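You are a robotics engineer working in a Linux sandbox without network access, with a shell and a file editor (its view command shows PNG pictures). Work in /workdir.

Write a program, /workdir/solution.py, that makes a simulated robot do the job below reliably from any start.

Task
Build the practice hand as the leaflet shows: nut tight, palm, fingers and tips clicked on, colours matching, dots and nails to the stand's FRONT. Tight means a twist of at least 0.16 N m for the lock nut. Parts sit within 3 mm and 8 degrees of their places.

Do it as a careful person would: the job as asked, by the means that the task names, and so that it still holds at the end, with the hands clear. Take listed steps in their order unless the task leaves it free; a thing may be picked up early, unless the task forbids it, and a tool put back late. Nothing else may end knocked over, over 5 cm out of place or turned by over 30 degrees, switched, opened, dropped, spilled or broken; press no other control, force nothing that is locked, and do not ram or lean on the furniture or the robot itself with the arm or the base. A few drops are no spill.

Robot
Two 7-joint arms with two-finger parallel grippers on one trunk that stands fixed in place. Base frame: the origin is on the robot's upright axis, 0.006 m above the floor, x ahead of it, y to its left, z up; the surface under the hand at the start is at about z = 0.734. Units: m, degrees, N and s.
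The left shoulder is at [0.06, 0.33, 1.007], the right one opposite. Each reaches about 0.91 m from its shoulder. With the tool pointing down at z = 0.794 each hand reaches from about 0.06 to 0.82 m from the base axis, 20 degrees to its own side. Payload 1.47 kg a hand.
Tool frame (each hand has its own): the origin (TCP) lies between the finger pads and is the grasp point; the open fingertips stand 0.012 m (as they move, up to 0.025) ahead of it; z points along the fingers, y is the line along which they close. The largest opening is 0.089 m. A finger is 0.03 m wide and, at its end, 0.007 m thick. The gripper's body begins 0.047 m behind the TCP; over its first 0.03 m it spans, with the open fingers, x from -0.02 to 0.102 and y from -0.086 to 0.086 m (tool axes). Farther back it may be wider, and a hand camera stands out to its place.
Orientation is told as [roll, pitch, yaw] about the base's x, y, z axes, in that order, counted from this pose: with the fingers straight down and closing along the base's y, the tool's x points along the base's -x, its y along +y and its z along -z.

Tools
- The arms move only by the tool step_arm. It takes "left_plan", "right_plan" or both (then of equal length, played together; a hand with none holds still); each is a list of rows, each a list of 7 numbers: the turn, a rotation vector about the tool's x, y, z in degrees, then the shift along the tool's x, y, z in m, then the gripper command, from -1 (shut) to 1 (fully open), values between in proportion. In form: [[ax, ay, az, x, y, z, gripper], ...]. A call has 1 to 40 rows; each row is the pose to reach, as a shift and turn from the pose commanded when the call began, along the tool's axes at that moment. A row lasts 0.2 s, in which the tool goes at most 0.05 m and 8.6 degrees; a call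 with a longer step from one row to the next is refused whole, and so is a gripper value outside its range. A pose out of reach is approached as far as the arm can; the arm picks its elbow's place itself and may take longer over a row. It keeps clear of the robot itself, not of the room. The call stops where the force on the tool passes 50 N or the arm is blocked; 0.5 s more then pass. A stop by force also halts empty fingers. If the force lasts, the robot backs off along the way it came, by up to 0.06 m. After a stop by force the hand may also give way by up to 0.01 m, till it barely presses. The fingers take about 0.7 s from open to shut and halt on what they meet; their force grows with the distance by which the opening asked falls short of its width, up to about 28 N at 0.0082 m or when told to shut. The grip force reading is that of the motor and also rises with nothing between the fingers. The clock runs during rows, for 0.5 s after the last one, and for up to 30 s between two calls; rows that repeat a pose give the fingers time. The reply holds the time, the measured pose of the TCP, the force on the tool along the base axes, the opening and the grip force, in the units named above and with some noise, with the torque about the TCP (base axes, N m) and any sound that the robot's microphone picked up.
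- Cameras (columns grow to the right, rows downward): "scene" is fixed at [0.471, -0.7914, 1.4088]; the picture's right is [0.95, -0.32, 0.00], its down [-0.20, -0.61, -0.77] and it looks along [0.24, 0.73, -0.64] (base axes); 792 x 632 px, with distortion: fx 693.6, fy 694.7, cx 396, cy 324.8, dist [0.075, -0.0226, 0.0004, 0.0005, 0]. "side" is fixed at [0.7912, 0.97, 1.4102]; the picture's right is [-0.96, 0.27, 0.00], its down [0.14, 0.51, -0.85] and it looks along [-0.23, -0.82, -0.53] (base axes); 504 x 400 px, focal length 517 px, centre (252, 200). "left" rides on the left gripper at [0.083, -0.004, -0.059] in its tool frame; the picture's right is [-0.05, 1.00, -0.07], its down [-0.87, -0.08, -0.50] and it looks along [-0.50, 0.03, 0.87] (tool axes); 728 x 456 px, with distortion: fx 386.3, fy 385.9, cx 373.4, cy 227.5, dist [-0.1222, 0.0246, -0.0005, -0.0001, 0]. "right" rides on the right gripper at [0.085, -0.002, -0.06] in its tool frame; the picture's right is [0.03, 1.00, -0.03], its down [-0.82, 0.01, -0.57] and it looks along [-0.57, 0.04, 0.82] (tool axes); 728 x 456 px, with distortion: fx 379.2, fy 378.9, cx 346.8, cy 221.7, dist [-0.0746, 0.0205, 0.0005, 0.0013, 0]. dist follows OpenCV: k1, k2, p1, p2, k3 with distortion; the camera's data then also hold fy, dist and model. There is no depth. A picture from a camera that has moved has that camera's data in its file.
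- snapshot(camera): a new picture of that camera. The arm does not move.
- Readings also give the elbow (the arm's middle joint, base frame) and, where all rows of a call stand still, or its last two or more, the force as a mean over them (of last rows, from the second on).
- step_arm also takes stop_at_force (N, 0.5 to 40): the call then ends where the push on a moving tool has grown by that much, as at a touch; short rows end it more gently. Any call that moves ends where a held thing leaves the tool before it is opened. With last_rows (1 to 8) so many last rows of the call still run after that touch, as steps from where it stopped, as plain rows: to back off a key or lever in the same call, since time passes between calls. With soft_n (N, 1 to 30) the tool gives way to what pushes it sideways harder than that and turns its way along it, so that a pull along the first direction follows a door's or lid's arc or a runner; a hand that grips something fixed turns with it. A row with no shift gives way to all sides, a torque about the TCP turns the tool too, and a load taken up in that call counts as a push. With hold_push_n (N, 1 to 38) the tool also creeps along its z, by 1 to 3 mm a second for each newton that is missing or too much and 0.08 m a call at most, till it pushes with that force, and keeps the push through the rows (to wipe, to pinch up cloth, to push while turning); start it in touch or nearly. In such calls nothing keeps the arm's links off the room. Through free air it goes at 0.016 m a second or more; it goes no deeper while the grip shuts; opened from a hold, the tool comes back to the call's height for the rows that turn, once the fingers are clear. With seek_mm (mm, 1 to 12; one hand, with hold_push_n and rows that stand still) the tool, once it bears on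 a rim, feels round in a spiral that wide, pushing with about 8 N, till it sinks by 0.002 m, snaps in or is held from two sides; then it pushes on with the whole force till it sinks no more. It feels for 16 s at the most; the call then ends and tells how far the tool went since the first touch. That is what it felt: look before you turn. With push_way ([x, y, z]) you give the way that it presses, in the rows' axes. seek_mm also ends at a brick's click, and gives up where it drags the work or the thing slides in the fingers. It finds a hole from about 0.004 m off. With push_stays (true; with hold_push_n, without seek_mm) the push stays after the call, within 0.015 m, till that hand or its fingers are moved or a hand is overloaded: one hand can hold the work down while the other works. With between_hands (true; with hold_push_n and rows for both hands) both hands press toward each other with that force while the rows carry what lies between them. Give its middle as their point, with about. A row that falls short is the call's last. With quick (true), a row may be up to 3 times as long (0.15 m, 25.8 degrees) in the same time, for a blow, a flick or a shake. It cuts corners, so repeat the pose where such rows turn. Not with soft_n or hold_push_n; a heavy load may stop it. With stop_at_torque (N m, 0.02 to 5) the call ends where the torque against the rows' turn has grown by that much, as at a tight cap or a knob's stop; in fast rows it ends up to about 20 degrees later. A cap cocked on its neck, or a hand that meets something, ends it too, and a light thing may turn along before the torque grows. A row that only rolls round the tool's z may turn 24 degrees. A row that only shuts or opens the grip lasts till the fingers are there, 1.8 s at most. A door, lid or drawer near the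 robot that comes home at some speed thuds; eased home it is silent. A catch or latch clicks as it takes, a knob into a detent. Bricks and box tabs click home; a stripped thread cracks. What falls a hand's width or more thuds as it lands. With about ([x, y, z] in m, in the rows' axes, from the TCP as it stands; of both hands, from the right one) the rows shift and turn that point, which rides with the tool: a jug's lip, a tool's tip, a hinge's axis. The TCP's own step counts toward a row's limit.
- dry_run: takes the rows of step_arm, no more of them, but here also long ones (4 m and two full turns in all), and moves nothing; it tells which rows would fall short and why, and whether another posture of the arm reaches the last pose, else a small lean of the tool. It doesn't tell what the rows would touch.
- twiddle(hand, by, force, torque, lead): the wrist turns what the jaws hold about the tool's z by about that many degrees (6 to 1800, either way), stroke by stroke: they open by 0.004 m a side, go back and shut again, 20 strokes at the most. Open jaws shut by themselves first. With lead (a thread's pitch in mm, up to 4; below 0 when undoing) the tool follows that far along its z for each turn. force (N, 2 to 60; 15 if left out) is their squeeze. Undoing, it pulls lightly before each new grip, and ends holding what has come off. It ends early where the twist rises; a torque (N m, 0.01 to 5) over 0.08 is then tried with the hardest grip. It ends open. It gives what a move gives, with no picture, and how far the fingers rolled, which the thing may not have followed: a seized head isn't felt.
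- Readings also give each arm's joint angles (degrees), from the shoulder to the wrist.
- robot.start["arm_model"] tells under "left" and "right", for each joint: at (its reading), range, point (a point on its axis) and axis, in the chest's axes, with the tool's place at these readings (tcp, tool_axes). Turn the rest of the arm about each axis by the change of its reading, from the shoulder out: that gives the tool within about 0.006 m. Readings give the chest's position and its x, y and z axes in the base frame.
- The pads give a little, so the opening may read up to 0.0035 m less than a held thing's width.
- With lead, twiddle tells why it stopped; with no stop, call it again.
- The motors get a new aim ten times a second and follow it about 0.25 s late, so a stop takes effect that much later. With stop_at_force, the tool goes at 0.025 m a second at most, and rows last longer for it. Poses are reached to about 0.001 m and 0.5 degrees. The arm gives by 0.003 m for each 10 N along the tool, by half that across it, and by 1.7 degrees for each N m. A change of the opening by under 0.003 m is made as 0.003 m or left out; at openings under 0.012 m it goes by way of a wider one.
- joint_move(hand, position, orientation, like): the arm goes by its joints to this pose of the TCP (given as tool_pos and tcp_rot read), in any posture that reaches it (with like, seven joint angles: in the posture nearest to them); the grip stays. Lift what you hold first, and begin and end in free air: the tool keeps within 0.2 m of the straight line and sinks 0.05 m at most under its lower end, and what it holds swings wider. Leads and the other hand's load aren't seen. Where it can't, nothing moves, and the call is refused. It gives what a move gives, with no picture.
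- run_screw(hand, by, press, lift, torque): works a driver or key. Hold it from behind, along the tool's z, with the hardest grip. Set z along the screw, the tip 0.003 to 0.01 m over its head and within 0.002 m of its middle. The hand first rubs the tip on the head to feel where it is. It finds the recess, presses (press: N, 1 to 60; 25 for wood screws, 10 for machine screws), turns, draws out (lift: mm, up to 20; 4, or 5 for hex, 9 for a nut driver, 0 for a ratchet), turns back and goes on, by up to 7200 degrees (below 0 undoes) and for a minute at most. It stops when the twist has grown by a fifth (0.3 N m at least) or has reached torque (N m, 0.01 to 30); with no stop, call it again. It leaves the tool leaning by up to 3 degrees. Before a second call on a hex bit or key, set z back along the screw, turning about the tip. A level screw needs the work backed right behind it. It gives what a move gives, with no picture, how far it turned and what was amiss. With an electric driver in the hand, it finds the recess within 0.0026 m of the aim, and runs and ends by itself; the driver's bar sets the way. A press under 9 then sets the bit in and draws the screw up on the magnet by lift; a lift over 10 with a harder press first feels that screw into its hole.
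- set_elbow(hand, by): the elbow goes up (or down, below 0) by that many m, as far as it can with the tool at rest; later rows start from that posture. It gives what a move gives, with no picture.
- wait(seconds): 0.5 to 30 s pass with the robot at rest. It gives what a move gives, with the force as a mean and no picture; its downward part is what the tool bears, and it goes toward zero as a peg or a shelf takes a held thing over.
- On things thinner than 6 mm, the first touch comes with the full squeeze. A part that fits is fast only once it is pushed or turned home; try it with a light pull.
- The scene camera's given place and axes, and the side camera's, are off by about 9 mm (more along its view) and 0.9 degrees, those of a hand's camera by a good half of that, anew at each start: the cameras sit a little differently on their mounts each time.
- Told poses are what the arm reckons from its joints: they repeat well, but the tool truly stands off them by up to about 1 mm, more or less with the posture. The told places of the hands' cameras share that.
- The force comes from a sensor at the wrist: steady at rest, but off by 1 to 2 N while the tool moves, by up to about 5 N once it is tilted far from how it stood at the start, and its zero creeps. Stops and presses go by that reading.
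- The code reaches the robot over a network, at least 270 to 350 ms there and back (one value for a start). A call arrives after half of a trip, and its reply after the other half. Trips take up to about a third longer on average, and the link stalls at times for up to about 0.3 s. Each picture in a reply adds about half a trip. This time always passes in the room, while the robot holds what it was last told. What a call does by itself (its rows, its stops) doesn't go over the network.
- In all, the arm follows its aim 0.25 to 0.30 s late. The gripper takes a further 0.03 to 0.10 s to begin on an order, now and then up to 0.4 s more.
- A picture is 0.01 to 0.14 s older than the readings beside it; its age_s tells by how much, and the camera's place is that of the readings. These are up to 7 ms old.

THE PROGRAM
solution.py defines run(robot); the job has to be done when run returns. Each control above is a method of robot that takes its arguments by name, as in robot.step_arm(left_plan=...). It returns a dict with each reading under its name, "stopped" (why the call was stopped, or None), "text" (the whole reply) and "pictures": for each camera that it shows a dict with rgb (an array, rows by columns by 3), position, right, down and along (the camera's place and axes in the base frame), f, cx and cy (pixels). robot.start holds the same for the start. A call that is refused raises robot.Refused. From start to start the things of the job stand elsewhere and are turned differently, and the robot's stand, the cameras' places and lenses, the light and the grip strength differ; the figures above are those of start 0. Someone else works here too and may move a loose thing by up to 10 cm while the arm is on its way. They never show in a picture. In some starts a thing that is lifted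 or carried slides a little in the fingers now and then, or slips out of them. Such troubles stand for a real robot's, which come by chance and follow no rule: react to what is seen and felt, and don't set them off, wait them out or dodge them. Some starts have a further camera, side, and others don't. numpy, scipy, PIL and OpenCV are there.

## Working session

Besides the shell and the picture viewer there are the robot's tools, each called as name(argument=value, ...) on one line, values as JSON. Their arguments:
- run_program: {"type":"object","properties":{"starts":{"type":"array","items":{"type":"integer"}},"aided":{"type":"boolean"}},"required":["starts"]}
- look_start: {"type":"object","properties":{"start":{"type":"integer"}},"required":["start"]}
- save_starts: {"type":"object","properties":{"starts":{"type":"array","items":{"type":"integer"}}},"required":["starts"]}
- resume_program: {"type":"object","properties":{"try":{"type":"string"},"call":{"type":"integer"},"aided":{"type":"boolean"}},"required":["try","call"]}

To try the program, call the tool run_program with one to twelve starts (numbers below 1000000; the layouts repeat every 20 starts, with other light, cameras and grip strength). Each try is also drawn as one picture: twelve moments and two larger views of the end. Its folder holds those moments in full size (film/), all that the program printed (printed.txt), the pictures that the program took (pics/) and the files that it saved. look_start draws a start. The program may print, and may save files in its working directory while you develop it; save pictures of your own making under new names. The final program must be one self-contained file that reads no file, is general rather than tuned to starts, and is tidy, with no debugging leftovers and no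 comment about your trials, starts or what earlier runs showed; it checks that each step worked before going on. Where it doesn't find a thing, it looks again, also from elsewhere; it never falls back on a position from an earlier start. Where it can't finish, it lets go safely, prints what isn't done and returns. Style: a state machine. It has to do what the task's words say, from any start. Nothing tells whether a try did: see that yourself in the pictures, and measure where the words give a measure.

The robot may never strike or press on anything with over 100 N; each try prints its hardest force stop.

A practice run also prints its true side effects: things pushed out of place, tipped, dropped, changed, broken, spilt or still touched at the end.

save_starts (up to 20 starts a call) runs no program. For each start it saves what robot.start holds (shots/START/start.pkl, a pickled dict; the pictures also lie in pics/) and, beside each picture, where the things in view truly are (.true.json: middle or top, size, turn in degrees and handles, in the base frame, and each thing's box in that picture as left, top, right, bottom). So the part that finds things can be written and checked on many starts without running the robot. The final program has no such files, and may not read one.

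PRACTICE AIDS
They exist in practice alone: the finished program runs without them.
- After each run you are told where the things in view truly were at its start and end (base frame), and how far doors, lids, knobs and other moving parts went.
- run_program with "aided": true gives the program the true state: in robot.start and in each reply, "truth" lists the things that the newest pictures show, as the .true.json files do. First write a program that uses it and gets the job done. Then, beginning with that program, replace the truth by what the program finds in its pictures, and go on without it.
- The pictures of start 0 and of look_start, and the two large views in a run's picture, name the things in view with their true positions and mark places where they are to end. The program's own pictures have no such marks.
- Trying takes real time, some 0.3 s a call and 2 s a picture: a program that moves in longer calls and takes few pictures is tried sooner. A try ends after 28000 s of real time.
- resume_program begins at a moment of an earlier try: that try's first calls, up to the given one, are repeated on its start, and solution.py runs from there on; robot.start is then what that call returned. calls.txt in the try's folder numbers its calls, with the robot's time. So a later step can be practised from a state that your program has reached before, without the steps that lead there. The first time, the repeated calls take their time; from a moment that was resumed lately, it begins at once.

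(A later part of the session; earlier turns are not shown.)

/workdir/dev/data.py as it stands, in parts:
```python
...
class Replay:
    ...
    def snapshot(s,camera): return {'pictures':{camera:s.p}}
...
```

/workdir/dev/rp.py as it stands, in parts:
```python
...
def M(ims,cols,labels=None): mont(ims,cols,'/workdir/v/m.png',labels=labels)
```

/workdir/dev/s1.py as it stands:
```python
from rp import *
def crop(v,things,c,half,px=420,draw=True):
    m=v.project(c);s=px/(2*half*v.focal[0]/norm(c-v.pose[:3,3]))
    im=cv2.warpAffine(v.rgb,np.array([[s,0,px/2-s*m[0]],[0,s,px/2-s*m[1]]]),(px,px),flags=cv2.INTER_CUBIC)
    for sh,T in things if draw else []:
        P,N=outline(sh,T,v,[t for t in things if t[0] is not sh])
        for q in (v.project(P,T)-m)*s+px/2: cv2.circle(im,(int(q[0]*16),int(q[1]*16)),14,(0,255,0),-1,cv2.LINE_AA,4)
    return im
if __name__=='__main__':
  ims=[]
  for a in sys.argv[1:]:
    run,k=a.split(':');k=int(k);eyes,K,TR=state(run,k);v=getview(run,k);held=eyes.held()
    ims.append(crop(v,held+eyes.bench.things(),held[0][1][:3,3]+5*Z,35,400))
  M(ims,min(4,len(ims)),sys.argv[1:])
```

```bash
cd /workdir/dev; python3 - <<'E'
from s1 import *
ks=('973','979','984','994')
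M([cv2.imread(f'/workdir/runs/037_start829/pics/{k}_right.png')[...,::-1] for k in ks],2,list(ks))
E
cat ../runs/037_start829/pics/984_right.json; echo; cat ../runs/037_start829/pics/994_right.json
cat > /workdir/solution.py <<'E'
def run(robot):
    print(robot.start["text"])
    for camera in ("scene", "right", "left"):
        robot.snapshot(camera=camera)
E
```

```text
{"position": [0.8559, -0.1566, 0.8899], "right": [0.1651, -0.9862, 0.006], "down": [-0.8747, -0.1435, 0.4628], "along": [-0.4556, -0.0817, -0.8864], "f": 314.9, "cx": 348.2, "cy": 230.7, "fy": 314.0, "dist": [-0.0519, 0.0138, -0.0005, -0.0009, 0], "model": "radial", "age_s": 0.03}
{"position": [0.7967, -0.1025, 0.8909], "right": [0.4821, -0.8755, 0.032], "down": [-0.7859, -0.416, 0.4575], "along": [-0.3873, -0.2457, -0.8887], "f": 314.9, "cx": 348.2, "cy": 230.7, "fy": 314.0, "dist": [-0.0519, 0.0138, -0.0005, -0.0009, 0], "model": "radial", "age_s": 0.047}
```

View /workdir/v/m.png

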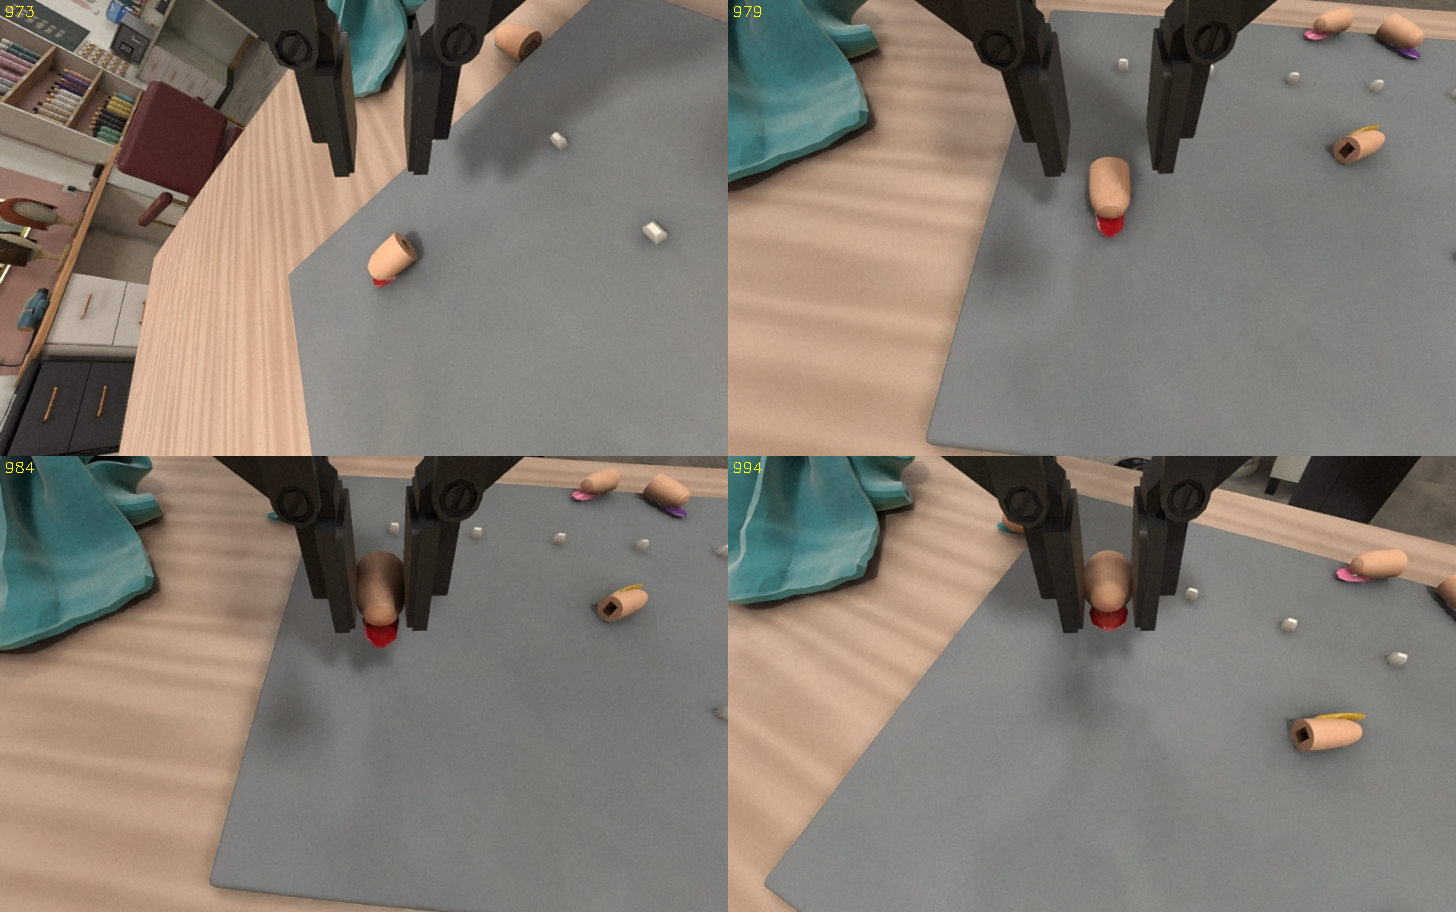

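resume_program(try="037_start829", call=922)

```text
start 829: the program ran to its end; ended at 1790 s after 3 calls; force stops 1, the hardest at 50 N; side effects: hand thumb tip is still touched; picture: runs/038_start829/film.png
truly, at the start (base frame, m): wrist collar middle [0.825, 0.132, 0.756], turned -3.0 degrees; wrist sleeve middle [0.6, -0.093, 0.775], turned 42.0 degrees; lock nut middle [0.603, 0.425, 0.755], turned -85.0 degrees; practice palm middle [0.773, -0.011, 0.8], turned -102.0 degrees; practice thumb middle [0.59, 0.138, 0.759], turned -140.0 degrees; practice index finger middle [0.716, 0.461, 0.757], turned -78.0 degrees; practice middle finger middle [0.726, 0.28, 0.781], turned -7.0 degrees; practice ring finger middle [0.738, 0.41, 0.757], turned -93.0 degrees; practice little finger middle [0.741, 0.348, 0.756], turned 112.0 degrees; red nail fingertip middle [0.648, -0.149, 0.758], turned 138.0 degrees; pink nail fingertip middle [0.6, -0.039, 0.757], turned 37.0 degrees; purple nail fingertip middle [0.603, 0.017, 0.757], turned 127.0 degrees; teal nail fingertip middle [0.656, -0.26, 0.749], turned 13.0 degrees; yellow nail fingertip middle [0.715, -0.036, 0.756], turned 124.0 degrees; staff t-shirt middle [0.671, 0.703, 0.79], its own corners (two of the hem, then the upper outer ends) [[0.706, 0.806, 0.746], [0.69, 0.772, 0.746], [0.623, 0.796, 0.776], [0.638, 0.798, 0.749]], the middle of its top edge [0.655, 0.643, 0.823], 12% lying open; wash tub middle [0.665, 0.699, 0.781], turned 5.0 degrees
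truly, at the end (base frame, m): wrist collar middle [0.702, 0.155, 0.776], turned 32.0 degrees; wrist sleeve middle [0.703, 0.155, 0.801], turned 91.0 degrees; lock nut middle [0.703, 0.155, 0.833], turned -169.0 degrees; practice palm middle [0.703, 0.141, 0.892], turned -86.0 degrees; practice thumb middle [0.707, 0.094, 0.905], turned -85.0 degrees; practice index finger middle [0.705, 0.121, 0.959], turned -88.0 degrees; practice middle finger middle [0.703, 0.144, 0.963], turned -88.0 degrees; practice ring finger middle [0.702, 0.167, 0.96], turned -87.0 degrees; practice little finger middle [0.7, 0.19, 0.953], turned -83.0 degrees; red nail fingertip middle [0.651, 0.069, 0.766], turned 93.0 degrees; pink nail fingertip middle [0.6, -0.039, 0.757], turned 37.0 degrees; purple nail fingertip middle [0.603, 0.016, 0.757], turned 127.0 degrees; teal nail fingertip middle [0.656, -0.26, 0.749], turned 13.0 degrees; yellow nail fingertip middle [0.714, -0.037, 0.756], turned 124.0 degrees; practice hand stand middle [0.703, 0.155, 0.803], turned -85.0 degrees; practice hand board middle [0.713, 0.156, 0.748], turned -85.0 degrees
time_s: 1788.3
left_tool_pos: [0.4602, 0.3952, 1.0971]
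left_tcp_rot: [-0.1, 30.8, 180.0]
left_ft_force: [-0.5, 0.6, 0.6]
left_torque: [-0.07, -0.02, -0.06]
left_gripper_width: 0.0219
left_grip_force: 0.1
left_joint angles: [-9.8, -37.3, -1.6, 140.1, 6.5, 47.1, -14.5]
left_elbow: [-0.0739, 0.3081, 1.272]
right_tool_pos: [0.6334, 0.0683, 0.7708]
right_tcp_rot: [-4.2, 73.4, -179.3]
right_ft_force: [0.8, -0.2, 0.4]
right_torque: [0.06, -0.09, 0.19]
right_gripper_width: 0.0192
right_grip_force: 27.8
right_joint angles: [94.8, 93.8, -61.5, 101.2, 44.1, -17.4, 51.7]
right_elbow: [0.082, -0.0361, 0.963]
chest position: [-0.0001, -0.0, 1.0071]
chest axes: [[1.0, 0.0, 0.0], [0.0, 1.0, 0.0001], [0.0, -0.0001, 1.0]]
stops so far: 1, the hardest at 50 N
stopped (right hand): the force on the tool passed its limit at 50 N (the readings are from after the stop); the commanded pose is now the measured one
```

```bash
cd /workdir; cp /tmp/solution_037.py solution.py; md5sum solution.py; ls runs | tail -2
```

```text
db0e4e85952910b74fe1105ba64d3a55  solution.py
037_start839
038_start829
```

```bash
cd /workdir && md5sum solution.py /tmp/solution_037.py && python3 -m py_compile solution.py && wc -l solution.py && grep -nE "open\(|np\.load|imread|pickle|truth|imwrite|\.save\(" solution.py; echo "grep exit: $?"
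```

```text
db0e4e85952910b74fe1105ba64d3a55  solution.py
db0e4e85952910b74fe1105ba64d3a55  /tmp/solution_037.py
2661 solution.py
grep exit: 1
```

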